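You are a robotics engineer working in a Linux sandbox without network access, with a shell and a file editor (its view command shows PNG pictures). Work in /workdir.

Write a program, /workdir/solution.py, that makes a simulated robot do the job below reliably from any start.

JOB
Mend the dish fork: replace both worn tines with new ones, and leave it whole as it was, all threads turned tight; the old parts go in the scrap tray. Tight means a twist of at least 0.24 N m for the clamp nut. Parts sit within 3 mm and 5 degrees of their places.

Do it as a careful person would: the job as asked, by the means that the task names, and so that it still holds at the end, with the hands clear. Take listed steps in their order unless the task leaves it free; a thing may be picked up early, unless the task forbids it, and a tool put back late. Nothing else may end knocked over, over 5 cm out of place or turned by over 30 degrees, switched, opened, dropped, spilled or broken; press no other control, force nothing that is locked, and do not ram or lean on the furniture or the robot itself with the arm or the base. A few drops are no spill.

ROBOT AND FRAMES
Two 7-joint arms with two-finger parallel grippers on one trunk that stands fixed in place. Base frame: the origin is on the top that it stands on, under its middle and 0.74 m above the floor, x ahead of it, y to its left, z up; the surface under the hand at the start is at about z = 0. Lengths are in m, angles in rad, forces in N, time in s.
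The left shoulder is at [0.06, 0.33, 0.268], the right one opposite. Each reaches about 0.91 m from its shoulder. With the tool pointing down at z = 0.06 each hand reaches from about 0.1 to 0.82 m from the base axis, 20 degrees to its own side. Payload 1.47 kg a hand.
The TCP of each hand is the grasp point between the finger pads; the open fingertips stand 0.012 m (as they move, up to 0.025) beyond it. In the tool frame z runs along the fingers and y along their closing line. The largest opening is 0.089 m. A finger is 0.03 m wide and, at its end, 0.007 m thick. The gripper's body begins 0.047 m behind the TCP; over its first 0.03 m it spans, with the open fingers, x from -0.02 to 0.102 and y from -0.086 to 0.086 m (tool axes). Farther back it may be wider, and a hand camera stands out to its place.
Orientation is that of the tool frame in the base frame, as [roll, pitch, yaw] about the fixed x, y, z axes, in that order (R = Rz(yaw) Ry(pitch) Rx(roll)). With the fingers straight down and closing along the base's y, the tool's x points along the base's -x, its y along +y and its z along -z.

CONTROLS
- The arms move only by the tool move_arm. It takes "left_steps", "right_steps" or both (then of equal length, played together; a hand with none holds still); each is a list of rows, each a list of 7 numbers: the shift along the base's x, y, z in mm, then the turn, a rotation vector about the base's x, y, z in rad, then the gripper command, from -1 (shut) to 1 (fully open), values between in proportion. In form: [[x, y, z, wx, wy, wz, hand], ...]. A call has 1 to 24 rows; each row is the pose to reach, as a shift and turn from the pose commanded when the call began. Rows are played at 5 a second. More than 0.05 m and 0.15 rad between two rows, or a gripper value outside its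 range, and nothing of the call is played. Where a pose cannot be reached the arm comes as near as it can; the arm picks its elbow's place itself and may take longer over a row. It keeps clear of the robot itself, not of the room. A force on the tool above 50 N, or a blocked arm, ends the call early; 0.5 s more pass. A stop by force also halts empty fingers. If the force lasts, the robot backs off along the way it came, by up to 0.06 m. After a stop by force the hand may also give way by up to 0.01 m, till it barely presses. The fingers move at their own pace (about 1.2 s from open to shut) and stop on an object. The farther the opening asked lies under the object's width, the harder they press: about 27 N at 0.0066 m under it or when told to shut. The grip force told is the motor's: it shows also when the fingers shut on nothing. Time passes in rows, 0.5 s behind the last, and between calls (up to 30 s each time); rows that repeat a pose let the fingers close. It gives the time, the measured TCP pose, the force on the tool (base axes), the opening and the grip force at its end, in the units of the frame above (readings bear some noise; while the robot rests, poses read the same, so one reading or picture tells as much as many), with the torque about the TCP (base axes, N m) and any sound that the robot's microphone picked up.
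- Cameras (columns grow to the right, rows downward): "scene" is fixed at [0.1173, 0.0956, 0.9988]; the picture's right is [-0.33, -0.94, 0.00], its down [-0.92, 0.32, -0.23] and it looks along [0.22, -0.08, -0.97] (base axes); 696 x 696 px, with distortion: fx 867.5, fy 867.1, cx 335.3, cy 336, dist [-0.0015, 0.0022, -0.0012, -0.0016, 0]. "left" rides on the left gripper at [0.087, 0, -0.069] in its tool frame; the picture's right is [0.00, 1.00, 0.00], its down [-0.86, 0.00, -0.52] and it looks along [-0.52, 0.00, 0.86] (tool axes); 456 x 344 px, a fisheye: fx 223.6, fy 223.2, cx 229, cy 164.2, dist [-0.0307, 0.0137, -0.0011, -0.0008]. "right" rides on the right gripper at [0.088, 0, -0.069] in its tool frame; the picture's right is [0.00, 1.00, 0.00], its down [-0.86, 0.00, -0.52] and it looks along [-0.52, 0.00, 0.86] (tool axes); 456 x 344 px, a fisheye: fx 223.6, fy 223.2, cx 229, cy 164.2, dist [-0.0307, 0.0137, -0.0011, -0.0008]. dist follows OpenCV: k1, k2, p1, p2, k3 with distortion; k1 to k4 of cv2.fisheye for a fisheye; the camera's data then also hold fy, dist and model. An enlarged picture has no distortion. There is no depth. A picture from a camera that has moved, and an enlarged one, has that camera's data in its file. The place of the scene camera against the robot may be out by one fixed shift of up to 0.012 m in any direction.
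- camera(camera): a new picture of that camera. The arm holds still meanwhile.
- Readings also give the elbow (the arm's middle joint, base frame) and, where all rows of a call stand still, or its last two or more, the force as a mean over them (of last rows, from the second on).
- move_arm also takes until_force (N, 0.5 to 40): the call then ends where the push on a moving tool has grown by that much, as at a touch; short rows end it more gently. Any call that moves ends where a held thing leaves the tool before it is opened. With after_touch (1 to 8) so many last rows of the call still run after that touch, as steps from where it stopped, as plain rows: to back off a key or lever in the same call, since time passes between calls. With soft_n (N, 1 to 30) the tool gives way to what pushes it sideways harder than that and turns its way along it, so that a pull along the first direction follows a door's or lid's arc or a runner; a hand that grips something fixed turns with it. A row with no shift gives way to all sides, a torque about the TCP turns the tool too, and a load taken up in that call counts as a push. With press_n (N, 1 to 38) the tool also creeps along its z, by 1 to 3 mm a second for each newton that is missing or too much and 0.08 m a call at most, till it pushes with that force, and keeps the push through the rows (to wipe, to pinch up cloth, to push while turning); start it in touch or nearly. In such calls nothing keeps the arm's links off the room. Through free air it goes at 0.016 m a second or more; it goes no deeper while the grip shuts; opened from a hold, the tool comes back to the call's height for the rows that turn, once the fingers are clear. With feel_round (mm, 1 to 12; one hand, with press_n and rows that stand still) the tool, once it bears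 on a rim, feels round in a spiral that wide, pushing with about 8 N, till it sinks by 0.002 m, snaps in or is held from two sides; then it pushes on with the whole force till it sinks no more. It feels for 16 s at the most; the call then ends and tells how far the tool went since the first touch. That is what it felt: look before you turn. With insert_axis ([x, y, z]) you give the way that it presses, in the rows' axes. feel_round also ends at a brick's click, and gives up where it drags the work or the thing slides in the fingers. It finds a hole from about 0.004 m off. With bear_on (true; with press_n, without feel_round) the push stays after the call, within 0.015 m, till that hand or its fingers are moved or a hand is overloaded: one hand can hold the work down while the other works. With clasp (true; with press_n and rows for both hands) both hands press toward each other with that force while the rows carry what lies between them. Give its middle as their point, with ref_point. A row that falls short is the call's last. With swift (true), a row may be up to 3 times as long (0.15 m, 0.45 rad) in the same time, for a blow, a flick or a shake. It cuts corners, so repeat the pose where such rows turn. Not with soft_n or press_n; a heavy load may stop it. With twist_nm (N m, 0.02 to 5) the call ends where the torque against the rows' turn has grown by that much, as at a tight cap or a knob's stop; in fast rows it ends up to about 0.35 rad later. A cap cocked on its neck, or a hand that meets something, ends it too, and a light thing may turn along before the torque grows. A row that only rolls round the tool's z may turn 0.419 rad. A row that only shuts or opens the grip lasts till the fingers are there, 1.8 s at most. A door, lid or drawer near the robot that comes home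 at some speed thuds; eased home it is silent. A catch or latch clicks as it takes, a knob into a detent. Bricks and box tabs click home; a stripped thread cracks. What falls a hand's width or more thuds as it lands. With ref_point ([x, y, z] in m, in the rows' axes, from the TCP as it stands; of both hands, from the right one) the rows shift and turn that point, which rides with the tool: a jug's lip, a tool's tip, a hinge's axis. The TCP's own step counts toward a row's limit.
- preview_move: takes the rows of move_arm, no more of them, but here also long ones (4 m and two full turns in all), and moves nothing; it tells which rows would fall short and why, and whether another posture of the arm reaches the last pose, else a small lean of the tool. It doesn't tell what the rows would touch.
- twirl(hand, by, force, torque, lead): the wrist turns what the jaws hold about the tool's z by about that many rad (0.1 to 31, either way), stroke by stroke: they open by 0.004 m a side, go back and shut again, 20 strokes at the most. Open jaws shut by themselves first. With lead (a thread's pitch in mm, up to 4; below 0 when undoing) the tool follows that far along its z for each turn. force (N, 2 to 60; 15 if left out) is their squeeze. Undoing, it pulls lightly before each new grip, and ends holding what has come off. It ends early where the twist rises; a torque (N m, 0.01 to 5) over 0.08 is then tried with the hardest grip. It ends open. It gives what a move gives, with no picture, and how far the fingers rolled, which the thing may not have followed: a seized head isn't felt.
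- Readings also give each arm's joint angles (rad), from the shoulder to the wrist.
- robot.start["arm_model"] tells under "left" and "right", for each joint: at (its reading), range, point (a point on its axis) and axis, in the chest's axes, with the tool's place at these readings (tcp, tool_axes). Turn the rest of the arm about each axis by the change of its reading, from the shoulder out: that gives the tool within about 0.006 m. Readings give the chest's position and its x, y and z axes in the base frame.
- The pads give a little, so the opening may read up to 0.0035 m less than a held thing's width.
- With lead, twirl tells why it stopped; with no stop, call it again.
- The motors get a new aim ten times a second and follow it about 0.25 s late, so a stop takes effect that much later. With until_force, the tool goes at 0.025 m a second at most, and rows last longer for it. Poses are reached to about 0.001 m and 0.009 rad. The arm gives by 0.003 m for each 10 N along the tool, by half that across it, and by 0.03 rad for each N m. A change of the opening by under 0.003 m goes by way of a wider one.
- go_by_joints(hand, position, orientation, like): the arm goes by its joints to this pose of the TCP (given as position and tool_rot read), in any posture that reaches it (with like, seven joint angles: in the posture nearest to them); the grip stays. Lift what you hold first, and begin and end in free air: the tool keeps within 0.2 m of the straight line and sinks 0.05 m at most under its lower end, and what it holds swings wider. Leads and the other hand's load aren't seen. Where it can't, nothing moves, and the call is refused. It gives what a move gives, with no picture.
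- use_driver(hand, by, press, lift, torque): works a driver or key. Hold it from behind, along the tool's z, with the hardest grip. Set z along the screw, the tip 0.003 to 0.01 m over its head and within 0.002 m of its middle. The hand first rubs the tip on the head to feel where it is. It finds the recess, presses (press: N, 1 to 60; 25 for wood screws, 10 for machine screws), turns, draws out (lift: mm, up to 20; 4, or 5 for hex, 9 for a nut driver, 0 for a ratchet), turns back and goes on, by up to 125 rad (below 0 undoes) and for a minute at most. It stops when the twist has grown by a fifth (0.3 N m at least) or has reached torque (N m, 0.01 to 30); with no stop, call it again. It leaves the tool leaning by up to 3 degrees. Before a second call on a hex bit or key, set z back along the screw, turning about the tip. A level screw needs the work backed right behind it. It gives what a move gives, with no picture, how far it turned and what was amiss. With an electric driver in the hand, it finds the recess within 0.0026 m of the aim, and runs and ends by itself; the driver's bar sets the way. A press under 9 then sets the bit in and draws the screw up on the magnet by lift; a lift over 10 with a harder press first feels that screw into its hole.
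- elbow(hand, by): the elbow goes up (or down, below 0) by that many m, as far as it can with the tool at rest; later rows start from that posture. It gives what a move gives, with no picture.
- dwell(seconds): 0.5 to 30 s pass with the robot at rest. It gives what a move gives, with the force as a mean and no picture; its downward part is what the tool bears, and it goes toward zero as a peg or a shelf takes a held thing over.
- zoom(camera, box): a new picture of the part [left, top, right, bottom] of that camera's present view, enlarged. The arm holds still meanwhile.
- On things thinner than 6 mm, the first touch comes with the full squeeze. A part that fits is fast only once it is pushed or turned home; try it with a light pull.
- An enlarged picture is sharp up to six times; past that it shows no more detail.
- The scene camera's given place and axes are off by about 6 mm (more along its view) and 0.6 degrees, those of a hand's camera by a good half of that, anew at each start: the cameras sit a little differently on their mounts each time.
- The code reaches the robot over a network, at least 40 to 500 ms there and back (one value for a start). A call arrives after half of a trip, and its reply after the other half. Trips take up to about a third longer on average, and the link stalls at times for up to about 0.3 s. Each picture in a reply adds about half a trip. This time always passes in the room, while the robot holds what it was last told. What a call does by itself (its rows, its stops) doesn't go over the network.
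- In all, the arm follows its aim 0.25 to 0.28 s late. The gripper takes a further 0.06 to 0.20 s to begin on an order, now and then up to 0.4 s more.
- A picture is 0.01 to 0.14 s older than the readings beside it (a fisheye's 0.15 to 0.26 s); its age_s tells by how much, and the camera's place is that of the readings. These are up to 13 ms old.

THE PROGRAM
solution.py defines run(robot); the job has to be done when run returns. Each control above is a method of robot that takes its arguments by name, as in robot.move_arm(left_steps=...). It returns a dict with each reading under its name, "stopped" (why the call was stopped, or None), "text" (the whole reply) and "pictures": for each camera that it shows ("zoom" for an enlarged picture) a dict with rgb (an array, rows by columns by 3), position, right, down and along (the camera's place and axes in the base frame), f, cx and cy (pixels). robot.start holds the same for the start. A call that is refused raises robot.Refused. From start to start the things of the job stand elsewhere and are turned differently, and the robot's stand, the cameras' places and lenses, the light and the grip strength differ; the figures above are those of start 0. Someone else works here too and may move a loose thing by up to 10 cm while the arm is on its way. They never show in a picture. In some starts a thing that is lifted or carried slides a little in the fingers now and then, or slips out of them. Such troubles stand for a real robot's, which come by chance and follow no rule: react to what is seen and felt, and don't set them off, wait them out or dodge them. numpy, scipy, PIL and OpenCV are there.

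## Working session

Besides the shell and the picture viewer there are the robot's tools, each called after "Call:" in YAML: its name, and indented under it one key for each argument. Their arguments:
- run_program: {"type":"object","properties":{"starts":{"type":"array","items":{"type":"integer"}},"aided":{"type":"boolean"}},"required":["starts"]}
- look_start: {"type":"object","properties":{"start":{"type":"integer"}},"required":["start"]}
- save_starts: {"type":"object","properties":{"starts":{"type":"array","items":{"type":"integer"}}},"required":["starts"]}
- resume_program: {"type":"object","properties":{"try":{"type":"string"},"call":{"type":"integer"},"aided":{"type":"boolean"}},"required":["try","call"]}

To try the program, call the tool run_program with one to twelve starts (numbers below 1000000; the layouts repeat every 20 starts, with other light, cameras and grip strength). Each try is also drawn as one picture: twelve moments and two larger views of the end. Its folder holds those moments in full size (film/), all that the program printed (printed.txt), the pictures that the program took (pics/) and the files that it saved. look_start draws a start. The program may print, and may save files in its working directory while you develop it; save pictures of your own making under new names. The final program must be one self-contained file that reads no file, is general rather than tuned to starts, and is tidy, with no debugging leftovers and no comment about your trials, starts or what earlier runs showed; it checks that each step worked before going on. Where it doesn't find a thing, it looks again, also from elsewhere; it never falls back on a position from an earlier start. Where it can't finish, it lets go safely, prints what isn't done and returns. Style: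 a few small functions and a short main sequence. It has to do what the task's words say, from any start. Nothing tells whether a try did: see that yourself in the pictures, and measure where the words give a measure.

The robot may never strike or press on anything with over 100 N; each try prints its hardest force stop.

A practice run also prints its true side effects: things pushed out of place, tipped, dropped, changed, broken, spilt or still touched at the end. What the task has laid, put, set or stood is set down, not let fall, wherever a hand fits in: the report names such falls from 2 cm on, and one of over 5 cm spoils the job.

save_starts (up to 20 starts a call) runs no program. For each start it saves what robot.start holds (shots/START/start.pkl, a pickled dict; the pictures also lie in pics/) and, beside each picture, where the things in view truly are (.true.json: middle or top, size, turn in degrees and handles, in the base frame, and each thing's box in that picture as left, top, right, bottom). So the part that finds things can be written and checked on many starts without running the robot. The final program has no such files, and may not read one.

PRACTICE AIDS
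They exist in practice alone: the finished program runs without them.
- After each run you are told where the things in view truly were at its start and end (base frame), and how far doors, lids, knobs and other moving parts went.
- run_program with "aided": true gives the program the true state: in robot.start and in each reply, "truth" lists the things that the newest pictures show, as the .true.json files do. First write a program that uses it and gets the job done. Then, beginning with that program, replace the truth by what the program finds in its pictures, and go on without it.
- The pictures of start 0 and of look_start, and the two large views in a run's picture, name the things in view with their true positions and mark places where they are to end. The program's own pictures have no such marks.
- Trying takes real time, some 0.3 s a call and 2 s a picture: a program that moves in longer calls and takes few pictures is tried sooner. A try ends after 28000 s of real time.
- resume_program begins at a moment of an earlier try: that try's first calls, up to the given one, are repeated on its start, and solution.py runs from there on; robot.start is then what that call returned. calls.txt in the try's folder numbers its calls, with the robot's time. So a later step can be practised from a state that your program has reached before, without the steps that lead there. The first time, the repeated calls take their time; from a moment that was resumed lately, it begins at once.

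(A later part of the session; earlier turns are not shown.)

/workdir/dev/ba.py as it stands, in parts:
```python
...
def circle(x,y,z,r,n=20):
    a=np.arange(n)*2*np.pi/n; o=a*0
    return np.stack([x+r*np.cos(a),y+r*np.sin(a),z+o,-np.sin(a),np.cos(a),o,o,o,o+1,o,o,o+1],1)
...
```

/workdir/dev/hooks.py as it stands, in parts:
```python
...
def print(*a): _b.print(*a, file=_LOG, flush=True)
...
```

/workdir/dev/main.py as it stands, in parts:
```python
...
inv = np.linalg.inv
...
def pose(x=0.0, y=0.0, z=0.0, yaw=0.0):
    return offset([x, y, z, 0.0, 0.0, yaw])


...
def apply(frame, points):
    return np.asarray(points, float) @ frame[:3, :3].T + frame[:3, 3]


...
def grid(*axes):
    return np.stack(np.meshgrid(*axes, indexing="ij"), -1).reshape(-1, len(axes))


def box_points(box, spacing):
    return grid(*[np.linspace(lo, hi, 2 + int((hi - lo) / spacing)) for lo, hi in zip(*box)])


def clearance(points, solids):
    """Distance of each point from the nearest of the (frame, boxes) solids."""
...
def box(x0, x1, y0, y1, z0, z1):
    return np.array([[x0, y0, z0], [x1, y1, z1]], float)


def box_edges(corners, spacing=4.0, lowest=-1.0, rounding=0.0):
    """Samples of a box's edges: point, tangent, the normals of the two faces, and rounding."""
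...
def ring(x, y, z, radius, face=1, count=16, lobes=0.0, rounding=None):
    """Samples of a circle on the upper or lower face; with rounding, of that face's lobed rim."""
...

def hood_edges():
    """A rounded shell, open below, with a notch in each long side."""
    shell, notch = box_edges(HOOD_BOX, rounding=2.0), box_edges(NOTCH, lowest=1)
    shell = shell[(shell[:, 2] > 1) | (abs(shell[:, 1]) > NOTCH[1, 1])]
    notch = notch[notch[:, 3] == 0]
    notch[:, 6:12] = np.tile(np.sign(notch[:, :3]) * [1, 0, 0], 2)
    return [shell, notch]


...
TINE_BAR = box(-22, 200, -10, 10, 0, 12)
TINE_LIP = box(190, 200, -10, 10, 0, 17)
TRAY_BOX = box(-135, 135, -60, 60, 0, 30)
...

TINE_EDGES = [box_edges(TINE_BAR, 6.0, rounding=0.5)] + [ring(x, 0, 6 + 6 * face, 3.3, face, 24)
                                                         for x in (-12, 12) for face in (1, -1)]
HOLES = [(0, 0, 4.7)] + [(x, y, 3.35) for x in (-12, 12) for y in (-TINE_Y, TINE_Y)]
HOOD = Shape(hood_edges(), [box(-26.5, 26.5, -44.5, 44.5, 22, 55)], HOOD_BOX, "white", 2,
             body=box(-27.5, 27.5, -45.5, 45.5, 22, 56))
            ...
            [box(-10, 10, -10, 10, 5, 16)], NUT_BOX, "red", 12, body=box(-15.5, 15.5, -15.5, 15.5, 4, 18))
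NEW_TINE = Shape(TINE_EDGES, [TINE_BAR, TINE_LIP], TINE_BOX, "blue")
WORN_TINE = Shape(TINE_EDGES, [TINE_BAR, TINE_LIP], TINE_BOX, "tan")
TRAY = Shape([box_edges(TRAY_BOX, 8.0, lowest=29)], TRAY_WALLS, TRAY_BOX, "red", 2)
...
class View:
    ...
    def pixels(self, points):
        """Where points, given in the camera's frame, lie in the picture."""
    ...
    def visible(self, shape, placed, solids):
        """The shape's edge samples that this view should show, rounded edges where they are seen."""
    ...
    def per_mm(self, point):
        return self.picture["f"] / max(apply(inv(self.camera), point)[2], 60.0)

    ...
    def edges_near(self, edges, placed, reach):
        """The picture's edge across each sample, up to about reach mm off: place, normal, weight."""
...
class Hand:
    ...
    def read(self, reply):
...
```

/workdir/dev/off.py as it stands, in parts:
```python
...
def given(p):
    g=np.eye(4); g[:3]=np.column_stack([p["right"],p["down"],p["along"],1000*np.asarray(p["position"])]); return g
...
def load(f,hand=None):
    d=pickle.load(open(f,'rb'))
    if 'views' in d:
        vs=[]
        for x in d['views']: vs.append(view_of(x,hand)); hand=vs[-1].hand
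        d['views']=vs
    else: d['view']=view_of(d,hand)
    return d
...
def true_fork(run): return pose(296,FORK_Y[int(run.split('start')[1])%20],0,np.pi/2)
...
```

```bash
cd /workdir && cat dev/off.py; python - <<'E'
import pickle,glob
d=pickle.load(open('runs/018_start8/hunt_026.pkl','rb'))
print(d.keys()); 
for t in d['truth'][:12]: print(t)
E
df -h /workdir | tail -1
```

```text
import sys,pickle,glob,re; sys.path.insert(0,'/workdir/dev'); sys.path.insert(0,'/workdir/tmp')
import numpy as np, cv2, os
if os.environ.get('M01'):
    import m01 as M
    from m01 import *
else:
    import main as M
    from main import *
np.set_printoptions(precision=2,suppress=True,linewidth=200)
class H: pass
def given(p):
    g=np.eye(4); g[:3]=np.column_stack([p["right"],p["down"],p["along"],1000*np.asarray(p["position"])]); return g
def view_of(d,hand=None):
    p=dict(d['picture']); p['rgb']=cv2.imdecode(p['rgb'],-1)
    if hand is None:
        hand=H(); hand.table=d['table']
        hand.mount=d['mount'] if 'mount' in d else inv(d['gripper'][0])@given(p)@d['mount_error']
    hand.tool=d['gripper'][0]; hand.opening=2*d['gripper'][1][0][0,1]
    return View(p,hand)
def load(f,hand=None):
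    d=pickle.load(open(f,'rb'))
    if 'views' in d:
        vs=[]
        for x in d['views']: vs.append(view_of(x,hand)); hand=vs[-1].hand
        d['views']=vs
    else: d['view']=view_of(d,hand)
    return d
def ps(T): return f"({T[0,3]:.2f},{T[1,3]:.2f},{T[2,3]:.2f} yaw {np.degrees(heading(T)):.1f} up {T[2,:3]})"
def draw(view,shape,placed,solids=(),tag='',s=2):
    im=cv2.resize(view.picture['rgb'][:,:,::-1],None,fx=s,fy=s,interpolation=cv2.INTER_CUBIC)
    ed=view.visible(shape,placed,solids)
    if len(ed):
        e,nn,w=view.edges_near(ed,placed,0.5)
        px=view.pixels(apply(inv(view.camera)@placed,ed[:,:3]))
        for a,b,c in zip(px,e,w):
            ok=np.hypot(*(a-b))<0.45*view.per_mm(placed[:3,3]) and c>0.1
            cv2.circle(im,tuple(np.round(((a+.5)*s-.5)*16).astype(int).tolist()),16,(0,255,0) if ok else (0,0,255),-1,cv2.LINE_AA,4)
    cv2.putText(im,tag,(3,im.shape[0]-6),0,0.6,(0,255,255),1)
    return im
FORK_Y={**dict.fromkeys((0,1,2,3,6,10,11,12,15,18,19),-100),9:-50,7:0,13:0,**dict.fromkeys((4,5,14,16),100),8:200,17:200}
def true_fork(run): return pose(296,FORK_Y[int(run.split('start')[1])%20],0,np.pi/2)
def cal_views(run):
    hand=None; vs=[]
    for f in sorted(glob.glob(run+'/fit_*.pkl'))[:14]:
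        d=pickle.load(open(f,'rb'))
        if d['shape']!='FORK': break
        if d['spread'][2]==0: continue
        d=load(f,hand); hand=d['view'].hand; vs.append(d)
    return vs
dict_keys(['views', 'shape', 'last', 'solids', 'placed', 'share', 'truth'])
{'name': 'new tine', 'centre': [0.375, 0.275, 0.009], 'size': [0.222, 0.02, 0.017], 'yaw': -91.0, 'tilt': 0, 'foot_top_z': [0.0, 0.017]}
{'name': 'new tine', 'centre': [0.429, 0.317, 0.009], 'size': [0.222, 0.02, 0.017], 'yaw': -93.0, 'tilt': 0, 'foot_top_z': [0.0, 0.017]}
{'name': 'clamp plate', 'centre': [0.236, -0.08, 0.005], 'size': [0.042, 0.076, 0.01], 'yaw': -90.0, 'tilt': 0, 'foot_top_z': [0.0, 0.01]}
{'name': 'clamp nut', 'centre': [0.197, 0.059, 0.009], 'size': [0.032, 0.032, 0.017], 'yaw': 165.0, 'tilt': 0, 'foot_top_z': [0.0, 0.017]}
{'name': 'fork hood', 'centre': [0.297, 0.021, 0.028], 'size': [0.055, 0.091, 0.056], 'yaw': -90.0, 'tilt': 0, 'foot_top_z': [0.0, 0.056]}
{'name': 'worn tine', 'centre': [0.27, 0.289, 0.053], 'size': [0.222, 0.02, 0.017], 'yaw': -90.0, 'tilt': 0, 'foot_top_z': [0.045, 0.062]}
{'name': 'worn tine', 'centre': [0.42, 0.033, 0.009], 'size': [0.222, 0.02, 0.017], 'yaw': -72.0, 'tilt': 0, 'foot_top_z': [0.0, 0.017]}
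{'name': 'scrap tray', 'top': [0.246, 0.57, 0.004], 'size': [0.112, 0.262], 'yaw': -58.0}
{'name': 'stop pin', 'centre': [0.416, -0.15, 0.011], 'size': [0.016, 0.016, 0.022], 'yaw': 90.0, 'tilt': 0, 'foot_top_z': [0.0, 0.022]}
{'name': 'stop pin', 'centre': [0.361, -0.15, 0.011], 'size': [0.016, 0.016, 0.022], 'yaw': 90.0, 'tilt': 0, 'foot_top_z': [0.0, 0.022]}
{'name': 'thumb nut', 'centre': [0.416, -0.21, 0.009], 'size': [0.026, 0.026, 0.017], 'yaw': 90.0, 'tilt': 0, 'foot_top_z': [0.0, 0.017]}
{'name': 'thumb nut', 'centre': [0.356, -0.21, 0.009], 'size': [0.026, 0.026, 0.017], 'yaw': 90.0, 'tilt': 0, 'foot_top_z': [0.0, 0.017]}
/dev/vda        252G  4.3G   77G   6% /
```

```bash
cd /workdir && cat > dev/hset.py <<'E'
from off import *
NAME={'HOOD':'fork hood','NUT':'clamp nut','PLATE':'clamp plate','NEW_TINE':'new tine','WORN_TINE':'worn tine'}
out=[]; seen=set()
for f in sorted(glob.glob('../runs/018_*/hunt_*.pkl')):
    d=pickle.load(open(f,'rb')); sh=getattr(M,d['shape']); last=apply(d['last'],sh.middle); got=apply(d['placed'],sh.middle)
    ts=[t for t in d['truth'] or [] if t['name']==NAME[d['shape']]]
    ts=[t for t in ts if clearance(1000*np.array([t['centre']]),d['solids'][1:]).min()>0.1] or ts
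    if not ts: continue
    t=min(ts,key=lambda t:np.hypot(*(1000*np.array(t['centre'])-last)[:2])); c=1000*np.array(t['centre'])
    key=(f.split('/')[2],d['shape'],tuple((c/3).round()))
    dist=np.hypot(*(c-last)[:2])
    if key in seen or dist>130: continue
    seen.add(key); out.append((f,t))
    print(len(out)-1,f[12:-4].replace('/hunt_',' '),d['shape'],c,'tilt',t['tilt'],'yaw',t['yaw'],'| dist %.0f err %.1f share %.2f nv %d'%(dist,np.linalg.norm(got-c),d['share'],len(d['views'])),d['placed'][2,:3])
pickle.dump(out,open('../tmp/hset.pkl','wb'))
E
cd dev && python hset.py | sed -E 's/ +/ /g; s/\. / /g; s/\[ /[/g'
```

```text
0 start0 047 NEW_TINE [381 48 9.] tilt 0 yaw -82.0 | dist 1 err 1.9 share 0.64 nv 4 [-0.01 -0.03 1 ]
1 start0 063 PLATE [148 -103 5.] tilt 180 yaw -122.0 | dist 121 err 172.0 share 0.34 nv 4 [0.02 -0.98 0.17]
2 start14 028 WORN_TINE [270 189 53.] tilt 0 yaw -90.0 | dist 120 err 261.6 share 0.34 nv 4 [-0.04 0.68 0.74]
3 start14 030 WORN_TINE [326 440 9.] tilt 0 yaw -19.0 | dist 22 err 1.3 share 0.42 nv 4 [-0.01 -0.05 1 ]
4 start14 117 NUT [482 264 9.] tilt 180 yaw -177.0 | dist 126 err 1.1 share 0.46 nv 4 [0.02 -0.09 -1 ]
5 start14 151 NEW_TINE [407 101 9.] tilt 0 yaw -102.0 | dist 8 err 2.5 share 0.46 nv 4 [-0.02 -0.15 0.99]
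6 start14 164 PLATE [332 -56 5.] tilt 0 yaw -55.0 | dist 29 err 0.3 share 0.45 nv 4 [-0.02 -0.01 -1 ]
7 start2 046 NUT [517 -85 11.] tilt 28 yaw -87.0 | dist 89 err 3.6 share 0.56 nv 4 [0.01 0.46 -0.89]
8 start2 048 NUT [518 -86 11.] tilt 23 yaw -86.0 | dist 3 err 4.1 share 0.57 nv 4 [-0.01 0.41 -0.91]
9 start2 050 NUT [521 -87 9.] tilt 0 yaw -84.0 | dist 5 err 1.5 share 0.57 nv 4 [0.08 0.08 0.99]
10 start2 061 NEW_TINE [322 3 41.] tilt 18 yaw -63.0 | dist 14 err 1.9 share 0.67 nv 4 [0.27 -0.13 0.95]
11 start2 077 PLATE [343 -294 5.] tilt 0 yaw -65.0 | dist 47 err 0.8 share 0.82 nv 4 [-0 -0 -1.]
12 start2 106 NUT [529 -70 9.] tilt 180 yaw -159.0 | dist 1 err 1.5 share 0.53 nv 4 [-0.03 0.07 -1 ]
13 start3 028 WORN_TINE [374 -210 10.] tilt 90 yaw -108.0 | dist 76 err 6.0 share 0.40 nv 4 [-0 1 0.02]
14 start3 057 WORN_TINE [371 -221 10.] tilt 90 yaw -107.0 | dist 10 err 5.1 share 0.43 nv 4 [-0.01 1 -0.06]
15 start3 087 NUT [204 26 9.] tilt 0 yaw -105.0 | dist 73 err 0.4 share 0.61 nv 4 [0.01 -0.05 1 ]
16 start3 090 NUT [346 -53 21.] tilt 96 yaw 145.0 | dist 13 err 4.5 share 0.48 nv 4 [0.74 0.66 0.12]
17 start3 135 NEW_TINE [416 100 11.] tilt 171 yaw -124.0 | dist 101 err 27.7 share 0.26 nv 4 [0.05 -0.99 -0.11]
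18 start3 136 NEW_TINE [416 102 11.] tilt 172 yaw -124.0 | dist 103 err 3.5 share 0.33 nv 4 [0.05 -0.94 0.33]
19 start3 168 NUT [293 -60 20.] tilt 90 yaw 20.0 | dist 41 err 10.5 share 0.42 nv 4 [-0.26 0.88 -0.4 ]
20 start5 037 HOOD [365 -47 28.] tilt 0 yaw -90.0 | dist 76 err 0.5 share 0.75 nv 4 [-0 0.01 1 ]
21 start5 082 NUT [304 -106 16.] tilt 90 yaw -49.0 | dist 36 err 1.2 share 0.60 nv 4 [0.99 0.13 -0.02]
22 start5 094 NEW_TINE [158 80 128.] tilt 45 yaw -86.0 | dist 1 err 127.0 share 0.73 nv 4 [-0.01 0.02 1 ]
23 start7 033 HOOD [181 154 28.] tilt 180 yaw -169.0 | dist 97 err 193.0 share 0.21 nv 4 [0.46 -0.02 -0.89]
24 start7 065 NEW_TINE [209 96 6.] tilt 179 yaw -114.0 | dist 23 err 4.5 share 0.59 nv 4 [0.02 0.02 1 ]
25 start7 093 HOOD [137 190 28.] tilt 180 yaw -134.0 | dist 128 err 143.6 share 0.22 nv 4 [0.33 -0.07 -0.94]
26 start7 113 NUT [309 66 14.] tilt 180 yaw -141.0 | dist 54 err 166.4 share 0.35 nv 4 [-0.95 -0.31 -0.03]
27 start8 026 WORN_TINE [420 33 9.] tilt 0 yaw -72.0 | dist 18 err 2.5 share 0.31 nv 4 [-0 -0.96 0.28]
28 start8 084 HOOD [387 -79 28.] tilt 90 yaw -147.0 | dist 118 err 0.6 share 0.81 nv 4 [1 0 0.01]
29 start8 102 NUT [242 31 9.] tilt 180 yaw 50.0 | dist 62 err 1.5 share 0.60 nv 4 [0.03 0.07 -1 ]
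30 start8 128 PLATE [236 -80 5.] tilt 0 yaw -90.0 | dist 0 err 0.5 share 0.66 nv 4 [-0.01 -0 -1 ]
31 start8 134 PLATE [226 -83 5.] tilt 0 yaw -90.0 | dist 11 err 0.3 share 0.66 nv 4 [-0.02 0.01 -1 ]
32 start8 150 PLATE [301 -43 5.] tilt 0 yaw -116.0 | dist 18 err 0.9 share 0.46 nv 4 [-0 0.01 -1 ]
33 start8 182 HOOD [377 -80 28.] tilt 90 yaw 169.0 | dist 10 err 0.7 share 0.65 nv 4 [-1 0 0.01]
34 start8 199 NUT [277 40 9.] tilt 0 yaw -135.0 | dist 1 err 0.5 share 0.54 nv 4 [-0.07 0.02 1 ]
35 start9 028 WORN_TINE [445 129 10.] tilt 90 yaw -133.0 | dist 15 err 8.0 share 0.38 nv 4 [0 0.95 0.31]
36 start9 091 HOOD [457 -376 28.] tilt 180 yaw -156.0 | dist 84 err 251.1 share 0.32 nv 4 [0.12 0.11 -0.99]
37 start9 139 NUT [66 -82 9.] tilt 0 yaw -57.0 | dist 101 err 0.5 share 0.62 nv 4 [-0.07 -0.02 1 ]
38 start9 147 NEW_TINE [486 -59 6.] tilt 179 yaw -105.0 | dist 47 err 4.5 share 0.56 nv 4 [0.02 -0.07 1 ]
39 start9 156 PLATE [444 3 15.] tilt 17 yaw 148.0 | dist 117 err 143.4 share 0.29 nv 4 [-0.24 0.67 0.7 ]
40 start9 241 NUT [214 -11 9.] tilt 180 yaw -32.0 | dist 42 err 0.5 share 0.63 nv 4 [-0.01 -0.04 -1 ]
41 start9 256 NUT [176 -51 9.] tilt 0 yaw -75.0 | dist 1 err 0.3 share 0.79 nv 4 [0.02 -0.01 1 ]
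```

```bash
cd /workdir && python - <<'E'
import cv2,numpy as np
fs=['8/hunt_026','14/hunt_164','7/hunt_033','0/hunt_063']
ims=[cv2.imread(f'runs/018_start{f}.jpg') for f in fs]
cv2.imwrite('tmp/m.png',cv2.resize(np.vstack(ims),None,fx=0.85,fy=0.85,interpolation=cv2.INTER_AREA))
E
```

```text
(no output)
```

View /workdir/tmp/m.png

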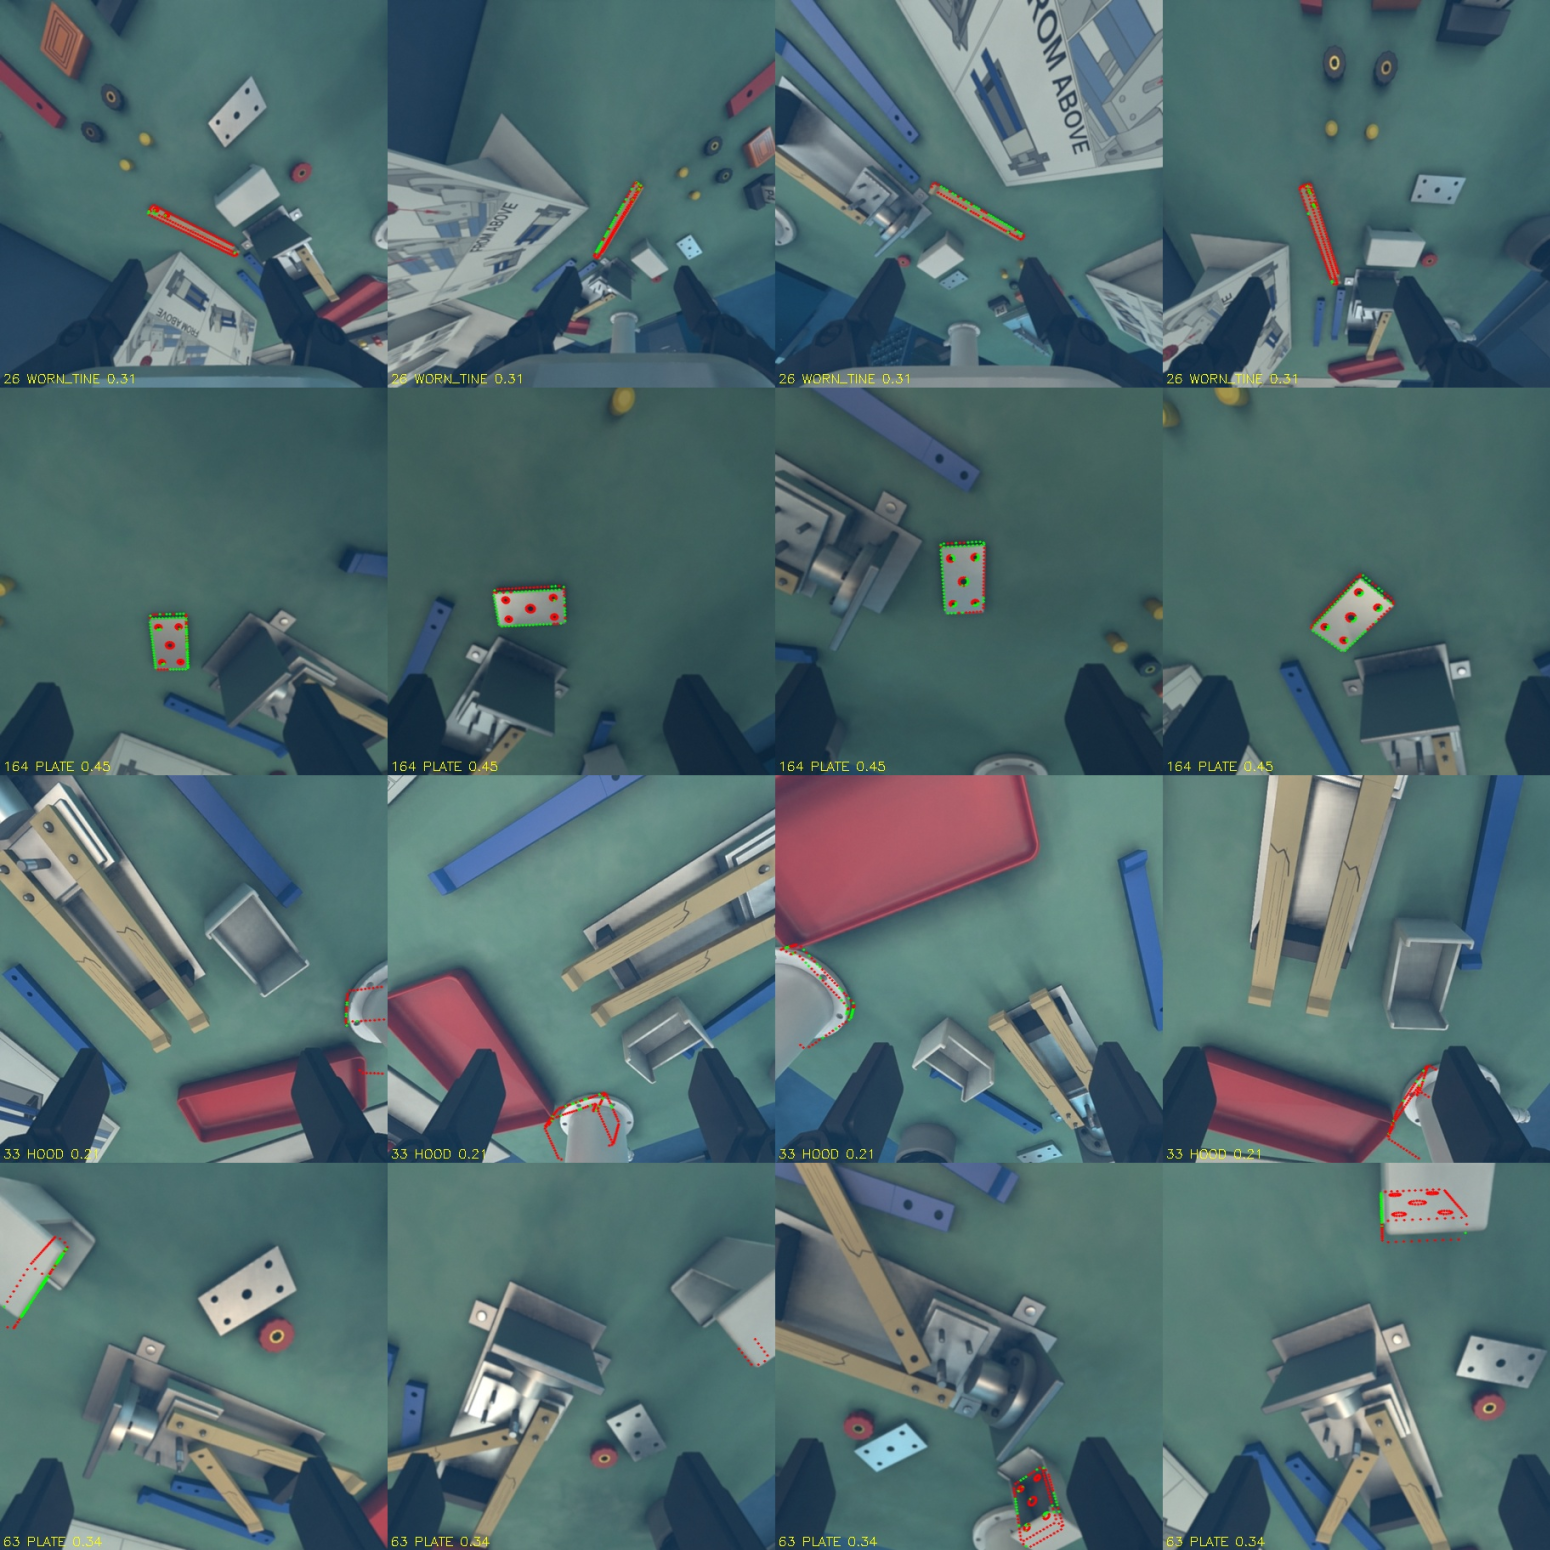

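```bash
cd /workdir && L=runs/018_start8/log.txt; n=$(grep -n "^DROP hood" $L | head -1 | cut -d: -f1); sed -n "$n,\$p" $L | grep -vE "^    #|^search|^set_as" | head -12 | cut -c1-150; n=$(grep -n "^hunt 182" $L | head -1 | cut -d: -f1); echo; sed -n "$((n-32)),$((n+1))p" $L | sed -E 's/ F \[.*Tz [-0-9.]+//' | grep -v "o 88.[0-9] g" | cut -c1-250;  L=runs/018_start9/log.txt; n=$(grep -n "^hunt 86" $L | head -1 | cut -d: -f1); echo; sed -n "$((n)),$((n+6))p" $L | sed -E 's/ F \[.*Tz [-0-9.]+//' | cut -c1-200; grep -h "^WAY" runs/018_*/log.txt | sed -E 's/ +/ /g'
```

```text
DROP hood [ 0.6 -0.5]
TROUBLE 83 the hood has left the fingers
hunt 84 HOOD mid [387. -79.  28.] up [1.   0.   0.01] share 0.81 cpu 13
TROUBLE 85 no room to grasp the hood
hunt 86 HOOD mid [386. -79.  27.] up [1. 0. 0.] share 0.70 cpu 12
TROUBLE 87 no room to grasp the hood
hunt 88 HOOD mid [387. -79.  27.] up [-1. -0.  0.] share 0.72 cpu 14
TROUBLE 89 no room to grasp the hood
hunt 90 HOOD mid [386. -79.  27.] up [ 1.  0. -0.] share 0.68 cpu 14
TROUBLE 91 no room to grasp the hood
hunt 92 HOOD mid [386. -79.  27.] up [ 1. -0. -0.] share 0.72 cpu 13
TROUBLE 93 no room to grasp the hood

hunt 176 PLATE mid [311. 278.  34.] up [-0.2   0.6   0.78] share 0.32 cpu 14
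TROUBLE 177 the left hand did not arrive (None)
set_aside clamp plate [sim 3218 real 5635]
search clamp plate [sim 3218 real 5635]
hunt 178 PLATE mid [301. -43.   5.] up [-0.01 -0.01 -1.  ] share 0.50 cpu 13
hunt 179 PLATE mid [302. -43.   5.] up [ 0.02 -0.    1.  ] share 0.55 cpu 11
hunt 180 PLATE mid [310. 276.  36.] up [ 0.2   0.59 -0.78] share 0.32 cpu 11
TROUBLE 181 the left hand did not arrive (None)
FAILED clamp plate the left hand did not arrive (None)
search hood [sim 3301 real 5748]
hunt 182 HOOD mid [376. -80.  28.] up [-1.    0.    0.01] share 0.65 cpu 11
TROUBLE 183 no room to grasp the hood

hunt 86 HOOD mid [ 521. -151.   44.] up [-0.82  0.17 -0.54] share 0.75 cpu 12
TROUBLE 87 no room to grasp the hood
    #536 1756s move l [ 240.6 -242.6  239.9] rot 0.004 -0.003 -1.971 o 88.7 g 0 q [1.1, 0.5, 0.2, 1.4, -0.1, 1.3, -0.6] ez 0.51 {'until_force': 15} 
set_aside hood [sim 1756 real 3192]
search hood [sim 1756 real 3192]
    #537 1758s move l [ 418.2 -147.1  208.7] rot -0.003 0.000 -2.375 o 88.7 g 0 q [0.8, 0.5, 0.2, 1.5, -0.1, 1.2, -1.4] ez 0.51  
    #539 1762s move l [ 420.6 -103.   210. ] rot -0.001 0.000 -0.810 o 88.7 g 0 q [0.9, 0.3, -0.0, 1.7, 0.0, 1.1, 0.1] ez 0.53  
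WAY worn tine up [-0. 1. 0.] to [0. 1. 0.] tool [ 0. -0. -1.]
WAY clamp plate up [0. 0. 1.] to [0. 0. 1.] tool [ 0. -0. -1.]
WAY nut up [ 0.1 -1. -0. ] to [0. 0. 1.] tool [-0.5 0.1 -0.8]
WAY new tine up [0. 0. 1.] to [0. 0. 1.] tool [ 0. 0. -1.]
WAY nut up [ 0. 0.1 -1. ] to [0. 1. 0.] tool [-0.4 -0. -0.9]
WAY nut up [0. 1. 0.] to [0. 0. 1.] tool [-0.5 0. -0.9]
WAY clamp plate up [0. 0. 1.] to [0. 0. 1.] tool [-0. -0. -1.]
WAY nut up [0.1 0. 1. ] to [0. 0. 1.] tool [ 0.1 -0. -1. ]
WAY nut up [ 0. 0. -1.] to [ 0. 0. -1.] tool [-0. -0. -1.]
WAY nut up [ 0. -0. -1.] to [1. 0. 0.] tool [-0.5 0. -0.9]
WAY nut up [1. 0. 0.] to [0. 0. 1.] tool [-0.5 0. -0.9]
```

```bash
cd /workdir && for L in runs/014_*/log.txt runs/018_*/log.txt; do awk -v f=$L '/^DROP/{d=1} /^    #/{p2=p1; p1=$0} /^TROUBLE.*(left the fingers|slipped|dropped)/{ if(!d){split(p2,a,/[\[\]]/); split(p1,b,/[\[\]]/); print substr(f,6,12), $0, "|", a[2], "->", b[2]}; d=0}' $L; done | sed -E 's/ +/ /g; s/has left the fingers//; s/TROUBLE//'
```

```text
014_start10/  the worn tine  | 322.6 -28.8 70.4 -> 322.6 -29.5 100.1
014_start2/l  the new tine  | 311.4 121.3 26.4 -> 312. 121.3 54. 
014_start3/l  the worn tine  | 269.8 -31.1 99.4 -> 269.8 -30.6 139.9
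014_start4/l  the new tine  | 450.2 21. 141.3 -> 320.4 172.2 140.1
014_start5/l  the hood  | 295.6 100.1 166.2 -> 256.1 -181.6 167.9
018_start0/l  27 the worn tine  | 321.6 -29.8 98.8 -> 322.3 -29.6 140.8
018_start3/l  56 the worn tine  | 368.4 -238.4 54.3 -> 369.8 -237.8 141.4
```

```bash
cd /workdir/dev && python - <<'E'
from off import *
ims=[]
d=load('../runs/018_start7/hunt_033.pkl'); F=true_fork('start7')
def crop(v,T,pt,r=22,model=None):
    c=v.pixels(apply(inv(v.camera)@T,[pt]))[0]; s=r*v.per_mm(apply(T,pt))
    A=np.array([[150/s,0,150-150*c[0]/s],[0,150/s,150-150*c[1]/s]])
    im=cv2.warpAffine(v.picture['rgb'][:,:,::-1],A,(300,300),flags=cv2.INTER_CUBIC)
    for p in v.pixels(apply(inv(v.camera)@T,box_points(TINE_LIP,np.inf))): cv2.circle(im,tuple(int(x) for x in A@[*p,1]),2,(0,0,255),-1)
    return im
for v in d['views']: ims.append(crop(v,F@pose(0,26,45),[195,0,10]))
for f in ['../runs/017_start4/fit_0%d.pkl'%i for i in (41,53,51)]+['../runs/017_start6/fit_038.pkl']:
    e=load(f); ims.append(crop(e['view'],e['placed'],[195,0,10]))
n=0
for f in sorted(glob.glob('../runs/01[78]_*/fit_*.pkl')):
    e=pickle.load(open(f,'rb'))
    if e['shape']=='HOOD' and n<60:
        e=load(f); v=e['view']; F=true_fork(f.split('/')[2])
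for f in sorted(glob.glob('../runs/017_start4/fit_*.pkl'))[:12:3]:
    e=load(f); ims.append(crop(e['view'],true_fork('start4')@pose(0,26,45),[195,0,10]))
cv2.imwrite('../tmp/m.png',np.vstack([np.hstack(ims[i:i+4]) for i in (0,4,8)]))
E
```

```text
(no output)
```

View /workdir/tmp/m.png

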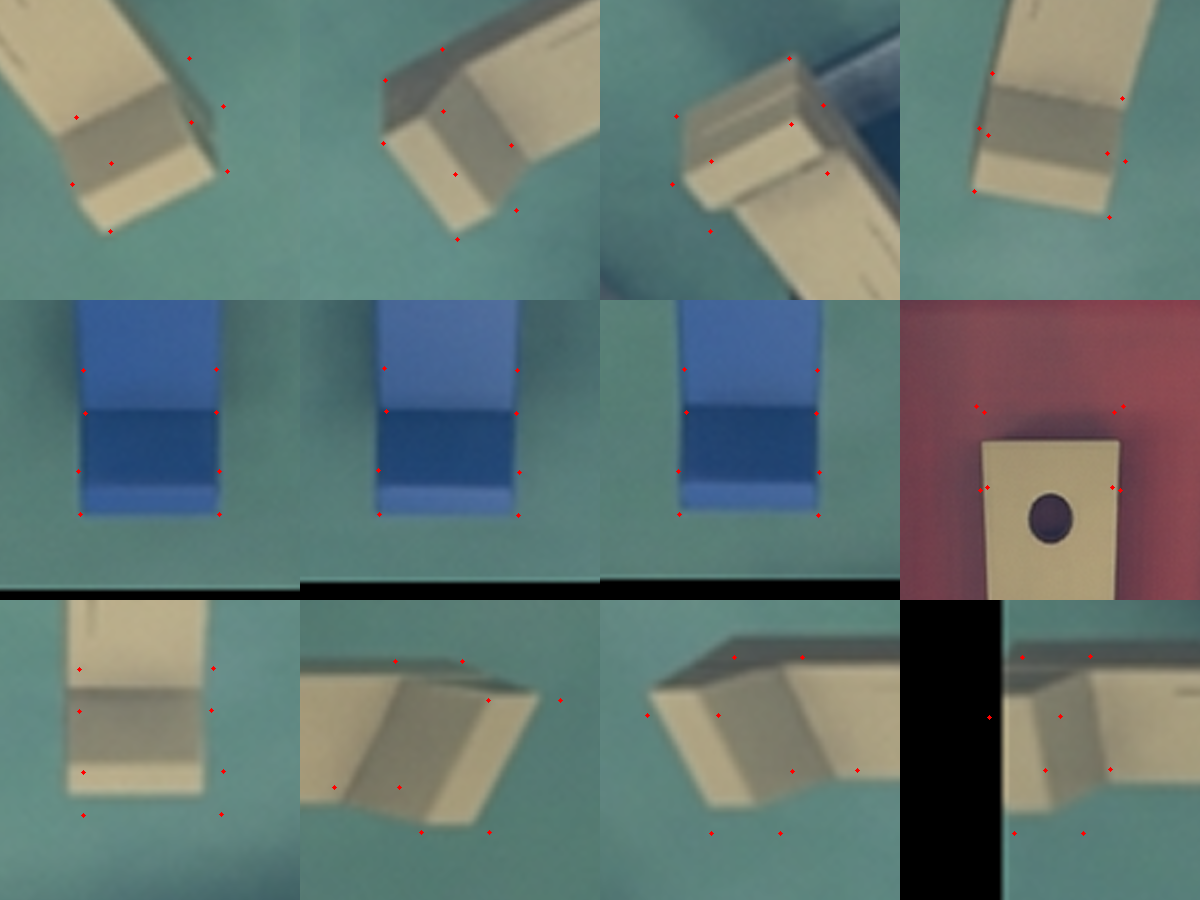

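```bash
cd /workdir/dev && python - <<'E'
from off import *
import json
ims=[]
for s in (6,7,5,2):
    st=pickle.load(open(f'../shots/{s}/start.pkl','rb')); p=st['pictures']['scene']; T=given(p)
    g=grid(np.arange(-250,760,2.),np.arange(-560,640,2.),[0]).reshape(505,600,3)[::-1,::-1]
    q=apply(inv(T),g); px=np.stack([p['cx']+p['f']*q[...,0]/q[...,2],p['cy']+p['f']*q[...,1]/q[...,2]],-1).astype(np.float32)
    im=cv2.remap(p['rgb'][:,:,::-1],px[...,0],px[...,1],cv2.INTER_LINEAR)
    for x in range(-200,701,100):
        for y in range(-500,601,100): cv2.circle(im,(int((638-y)/2),int((758-x)/2)),3 if x or y else 6,(0,0,255),-1)
    ims.append(im); print(st['arm_model']['left']['point'][0],st['arm_model']['right']['point'][0],p['position'])
cv2.imwrite('../tmp/m.png',np.vstack([np.hstack(ims[:2]),np.hstack(ims[2:])]))
E
cd ..; for s in 7 0 3 8; do grep -E "^    #[0-9]+ [0-9]+s move r" runs/018_start$s/log.txt | tail -1 | sed -E 's/ F \[.*Tz [-0-9.]+//' | cut -c1-200; done; grep -h "would meet" runs/018_*/log.txt | grep -v until_force | sed -E 's/.*move l (\[[^]]*\]) rot [^ ]+ [^ ]+ ([^ ]+) .*would meet ([^;]*);.*/\1 \2 \3/' | python -c "
import sys,re,numpy as np
seen=set()
for l in sys.stdin:
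    v=[float(x) for x in re.findall(r'-?[\d.]+',l)[:4]]; k=(round(v[0]/25),round(v[1]/25),round(v[3]*2))
    if k in seen: continue
    seen.add(k); print([round(x) for x in v[:3]],round(v[3],1),'cam',(np.array(v[:2])+100*np.array([np.cos(v[3]),np.sin(v[3])])).round(),l.split()[-1],end=' | ')
"
```

```text
[0.06, 0.33, 0.0] [0.06, -0.33, 0.0] [-0.05  0.43  0.85]
[0.06, 0.33, 0.0] [0.06, -0.33, 0.0] [-0.07  0.89  1.12]
[0.06, 0.33, 0.0] [0.06, -0.33, 0.0] [0.07 0.94 0.65]
[0.06, 0.33, 0.0] [0.06, -0.33, 0.0] [ 0.03 -0.86  0.88]
    #2 4s move r [ 242.3 -558.3  352.7] rot -0.002 -0.002 2.238 o 88.9 g 0 q [-1.3, -0.7, 0.3, 2.2, 0.2, 1.6, 3.0] ez 0.53  
    #1 4s move r [ 239.9 -556.7  349.2] rot -0.004 0.000 1.670 o 88.7 g 0 q [0.2, -0.9, -0.6, 2.2, -0.5, 1.7, -2.0] ez 0.48  
    #2 6s move r [ 240.3 -556.6  350.9] rot -0.002 0.004 1.620 o 88.7 g 0 q [0.0, -0.8, -0.6, 2.2, -0.4, 1.6, -2.0] ez 0.50  
    #3 8s move r [ 239.9 -557.   350.1] rot 0.002 0.004 1.380 o 88.9 g 0 q [-0.1, -0.8, -0.5, 2.2, -0.3, 1.6, -1.9] ez 0.51  
[211, -259, 210] -2.4 cam [ 137. -326.] arm | [198, -255, 235] -2.8 cam [ 105. -292.] arm | [160, -210, 247] -2.8 cam [  65. -241.] arm | [119, -130, 209] -2.6 cam [  34. -182.] arm | [205, -222, 209] -2.6 cam [ 117. -270.] arm | [58, 33, 211] -2.6 cam [-25. -21.] body | [199, -199, 209] -2.2 cam [ 139. -279.] arm | [72, 20, 211] -2.8 cam [-22. -15.] body | [64, -120, 223] -3.0 cam [ -35. -137.] arm | [62, -136, 277] -3.0 cam [ -36. -153.] arm | [62, -140, 286] -3.0 cam [ -36. -156.] arm | [189, -307, 164] -1.5 cam [ 193. -407.] arm | [179, -211, 238] -2.3 cam [ 110. -283.] arm | [149, -199, 254] -2.5 cam [  70. -260.] arm | [133, -192, 272] -2.6 cam [  49. -245.] arm | [118, -185, 284] -2.7 cam [  30. -232.] arm | [105, -178, 289] -2.7 cam [  13. -218.]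 arm | [93, -171, 291] -2.8 cam [  -1. -205.] arm | [182, -205, 187] -1.6 cam [ 175. -305.] arm | [160, -199, 217] -1.9 cam [ 133. -296.] arm | [131, -187, 261] -2.2 cam [  75. -270.] arm | [173, -147, 211] -2.4 cam [  97. -212.] arm | [159, -236, 265] -2.8 cam [  64. -266.] arm | [137, -219, 305] -2.9 cam [  41. -246.] arm | [128, -212, 318] -2.9 cam [  32. -238.] arm | [102, -191, 321] -2.9 cam [   4. -213.] arm | [43, 42, 210] -2.4 cam [-29. -27.] body | [37, 43, 290] -2.5 cam [-42. -18.] body | [68, 35, 218] -2.7 cam [-21. -10.] body | [60, 40, 251] -2.8 cam [-34.   5.] body | [97, -131, 221] -2.9 cam [  -0. -156.] arm | [97, -138, 242] -2.9 cam [   0. -162.] arm | [216, -140, 211] -2.6 cam [ 130. -191.] arm | [297, -160, 142] -1.2 cam [ 329. -255.] arm | [185, -165, 209] -1.4 cam [ 203. -263.] arm | [186, -162, 248] -1.4 cam [ 204. -261.] arm | [208, -140, 210] -2.6 cam [ 120. -188.] arm | [43, 4, 210] -2.7 cam [-49. -35.] body | [42, 4, 237] -2.8 cam [-51. -34.] body | [37, 4, 336] -2.9 cam [-59. -24.] body | [220, -228, 210] -2.7 cam [ 129. -271.] arm | [-70, 105, 209] -1.7 cam [-86.   7.] body | 
```

View /workdir/tmp/m.png

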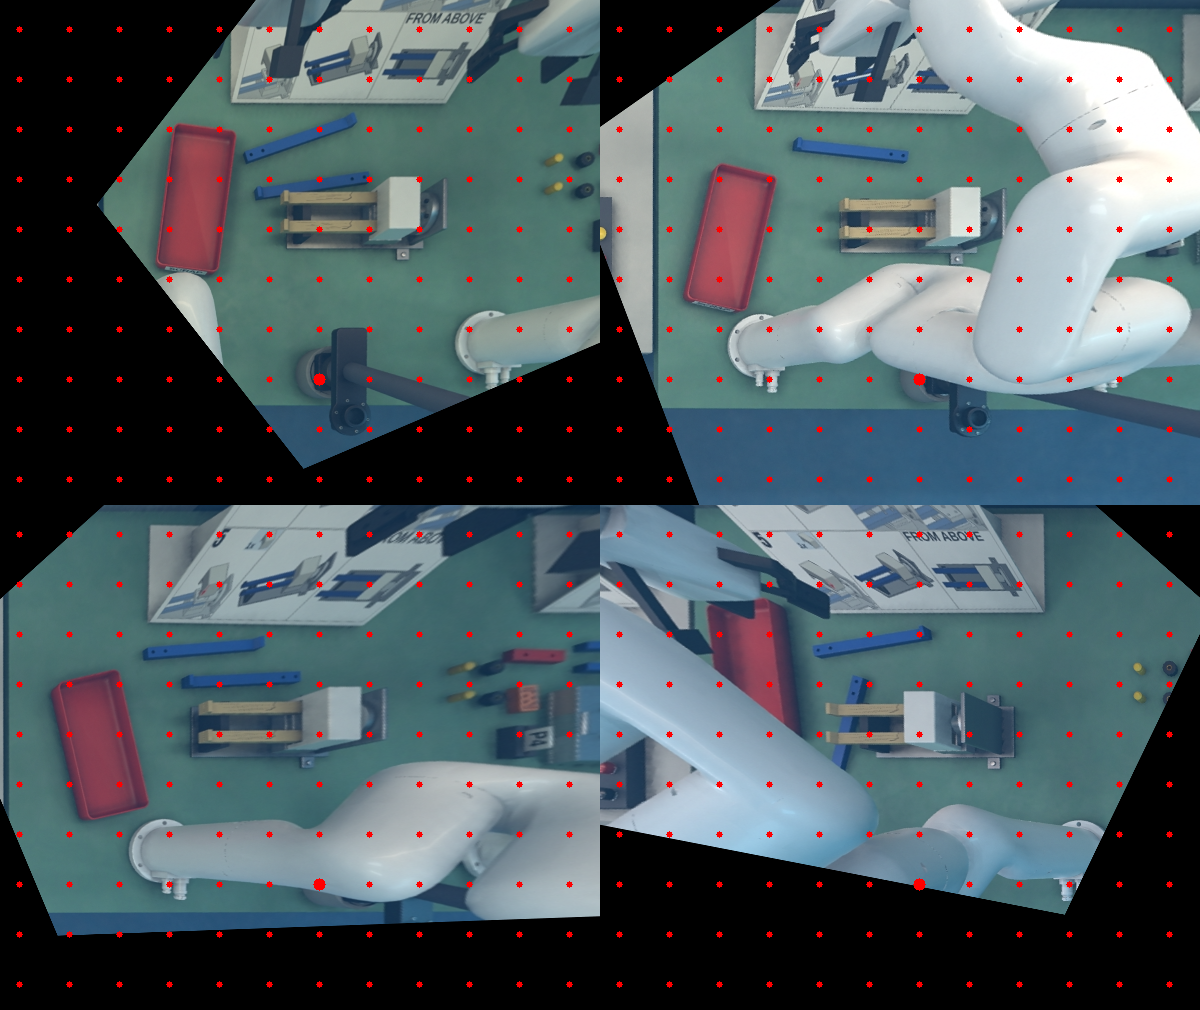

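```bash
cd /workdir && cp dev/main.py dev/main_v3.py && python - <<'E'
s=open('dev/main.py').read()
def rep(a,b):
    global s
    assert s.count(a)==1,(s.count(a),a)
    s=s.replace(a,b)
def between(a,b,new):
    global s
    i=s.index(a); j=s.index(b,i); s=s[:i]+new+s[j:]

rep('''def hood_edges():''','''def tine_edges():
    """A bar with two holes at one end and a ramp up to a lip at the other."""
    bar = box_edges(TINE_BAR, 6.0, rounding=0.5)
    holes = [ring(x, 0, 6 + 6 * face, 3.3, face, 24) for x in (-12, 12) for face in (1, -1)]
    lip = [[x, y, z, 0, 1, 0, 0, 0, 1, 0, 0, 1, 0]
           for x, z in ((183.5, 12), (193.5, 17), (200, 17)) for y in range(-8, 9, 2)]
    return [bar[(bar[:, 0] < 183) | (bar[:, 2] < 12)], *holes, lip]


def hood_edges():''')
between('TINE_EDGES = [box_edges','HOLES = ','')
s=s.replace("TINE_EDGES","tine_edges()")
rep("TINE_LIP = box(190, 200,","TINE_LIP = box(193.5, 200,")
rep('''HOOD_BOX, "white", 2,''','''HOOD_BOX, "grey", 2,''')
open('dev/main.py','w').write(s)
E
cd dev && python - <<'E'
from off import *
res={183.5:[],193.5:[],200:[]}
for f in sorted(glob.glob('../runs/01[78]_*/fit_*.pkl')):
    e=pickle.load(open(f,'rb'))
    if 'TINE' in e['shape'] and e['share']>0.8:
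        e=load(f); v=e['view']; sh=getattr(M,e['shape']); ed=v.visible(sh,e['placed'],e['solids'])
        for x in res:
            k=ed[(abs(ed[:,0]-x)<.01)&(ed[:,2]>11.9)&(ed[:,4]==1)]
            if len(k)>4:
                p,n,w=v.edges_near(k,e['placed'],2.0); a=v.pixels(apply(inv(v.camera)@e['placed'],k[:,:3])); b=v.pixels(apply(inv(v.camera)@e['placed'],k[:,:3]+[1,0,0]))
                res[x].append((np.median(((p-a)*n).sum(1)/((b-a)*n).sum(1)),w.mean()))
for x,r in res.items(): r=np.array(r); print(x,len(r),np.percentile(r[:,0],[10,25,50,75,90]),r[:,1].mean())
E
```

```text
183.5 34 [-1.51 -0.94 -0.66 -0.35  0.45] 0.8517740123412189
193.5 33 [-1.2  -0.44 -0.08  0.33  4.06] 0.955764808438041
200 33 [-1.43 -0.17  0.19  0.34  0.56] 0.9840810262795651
```

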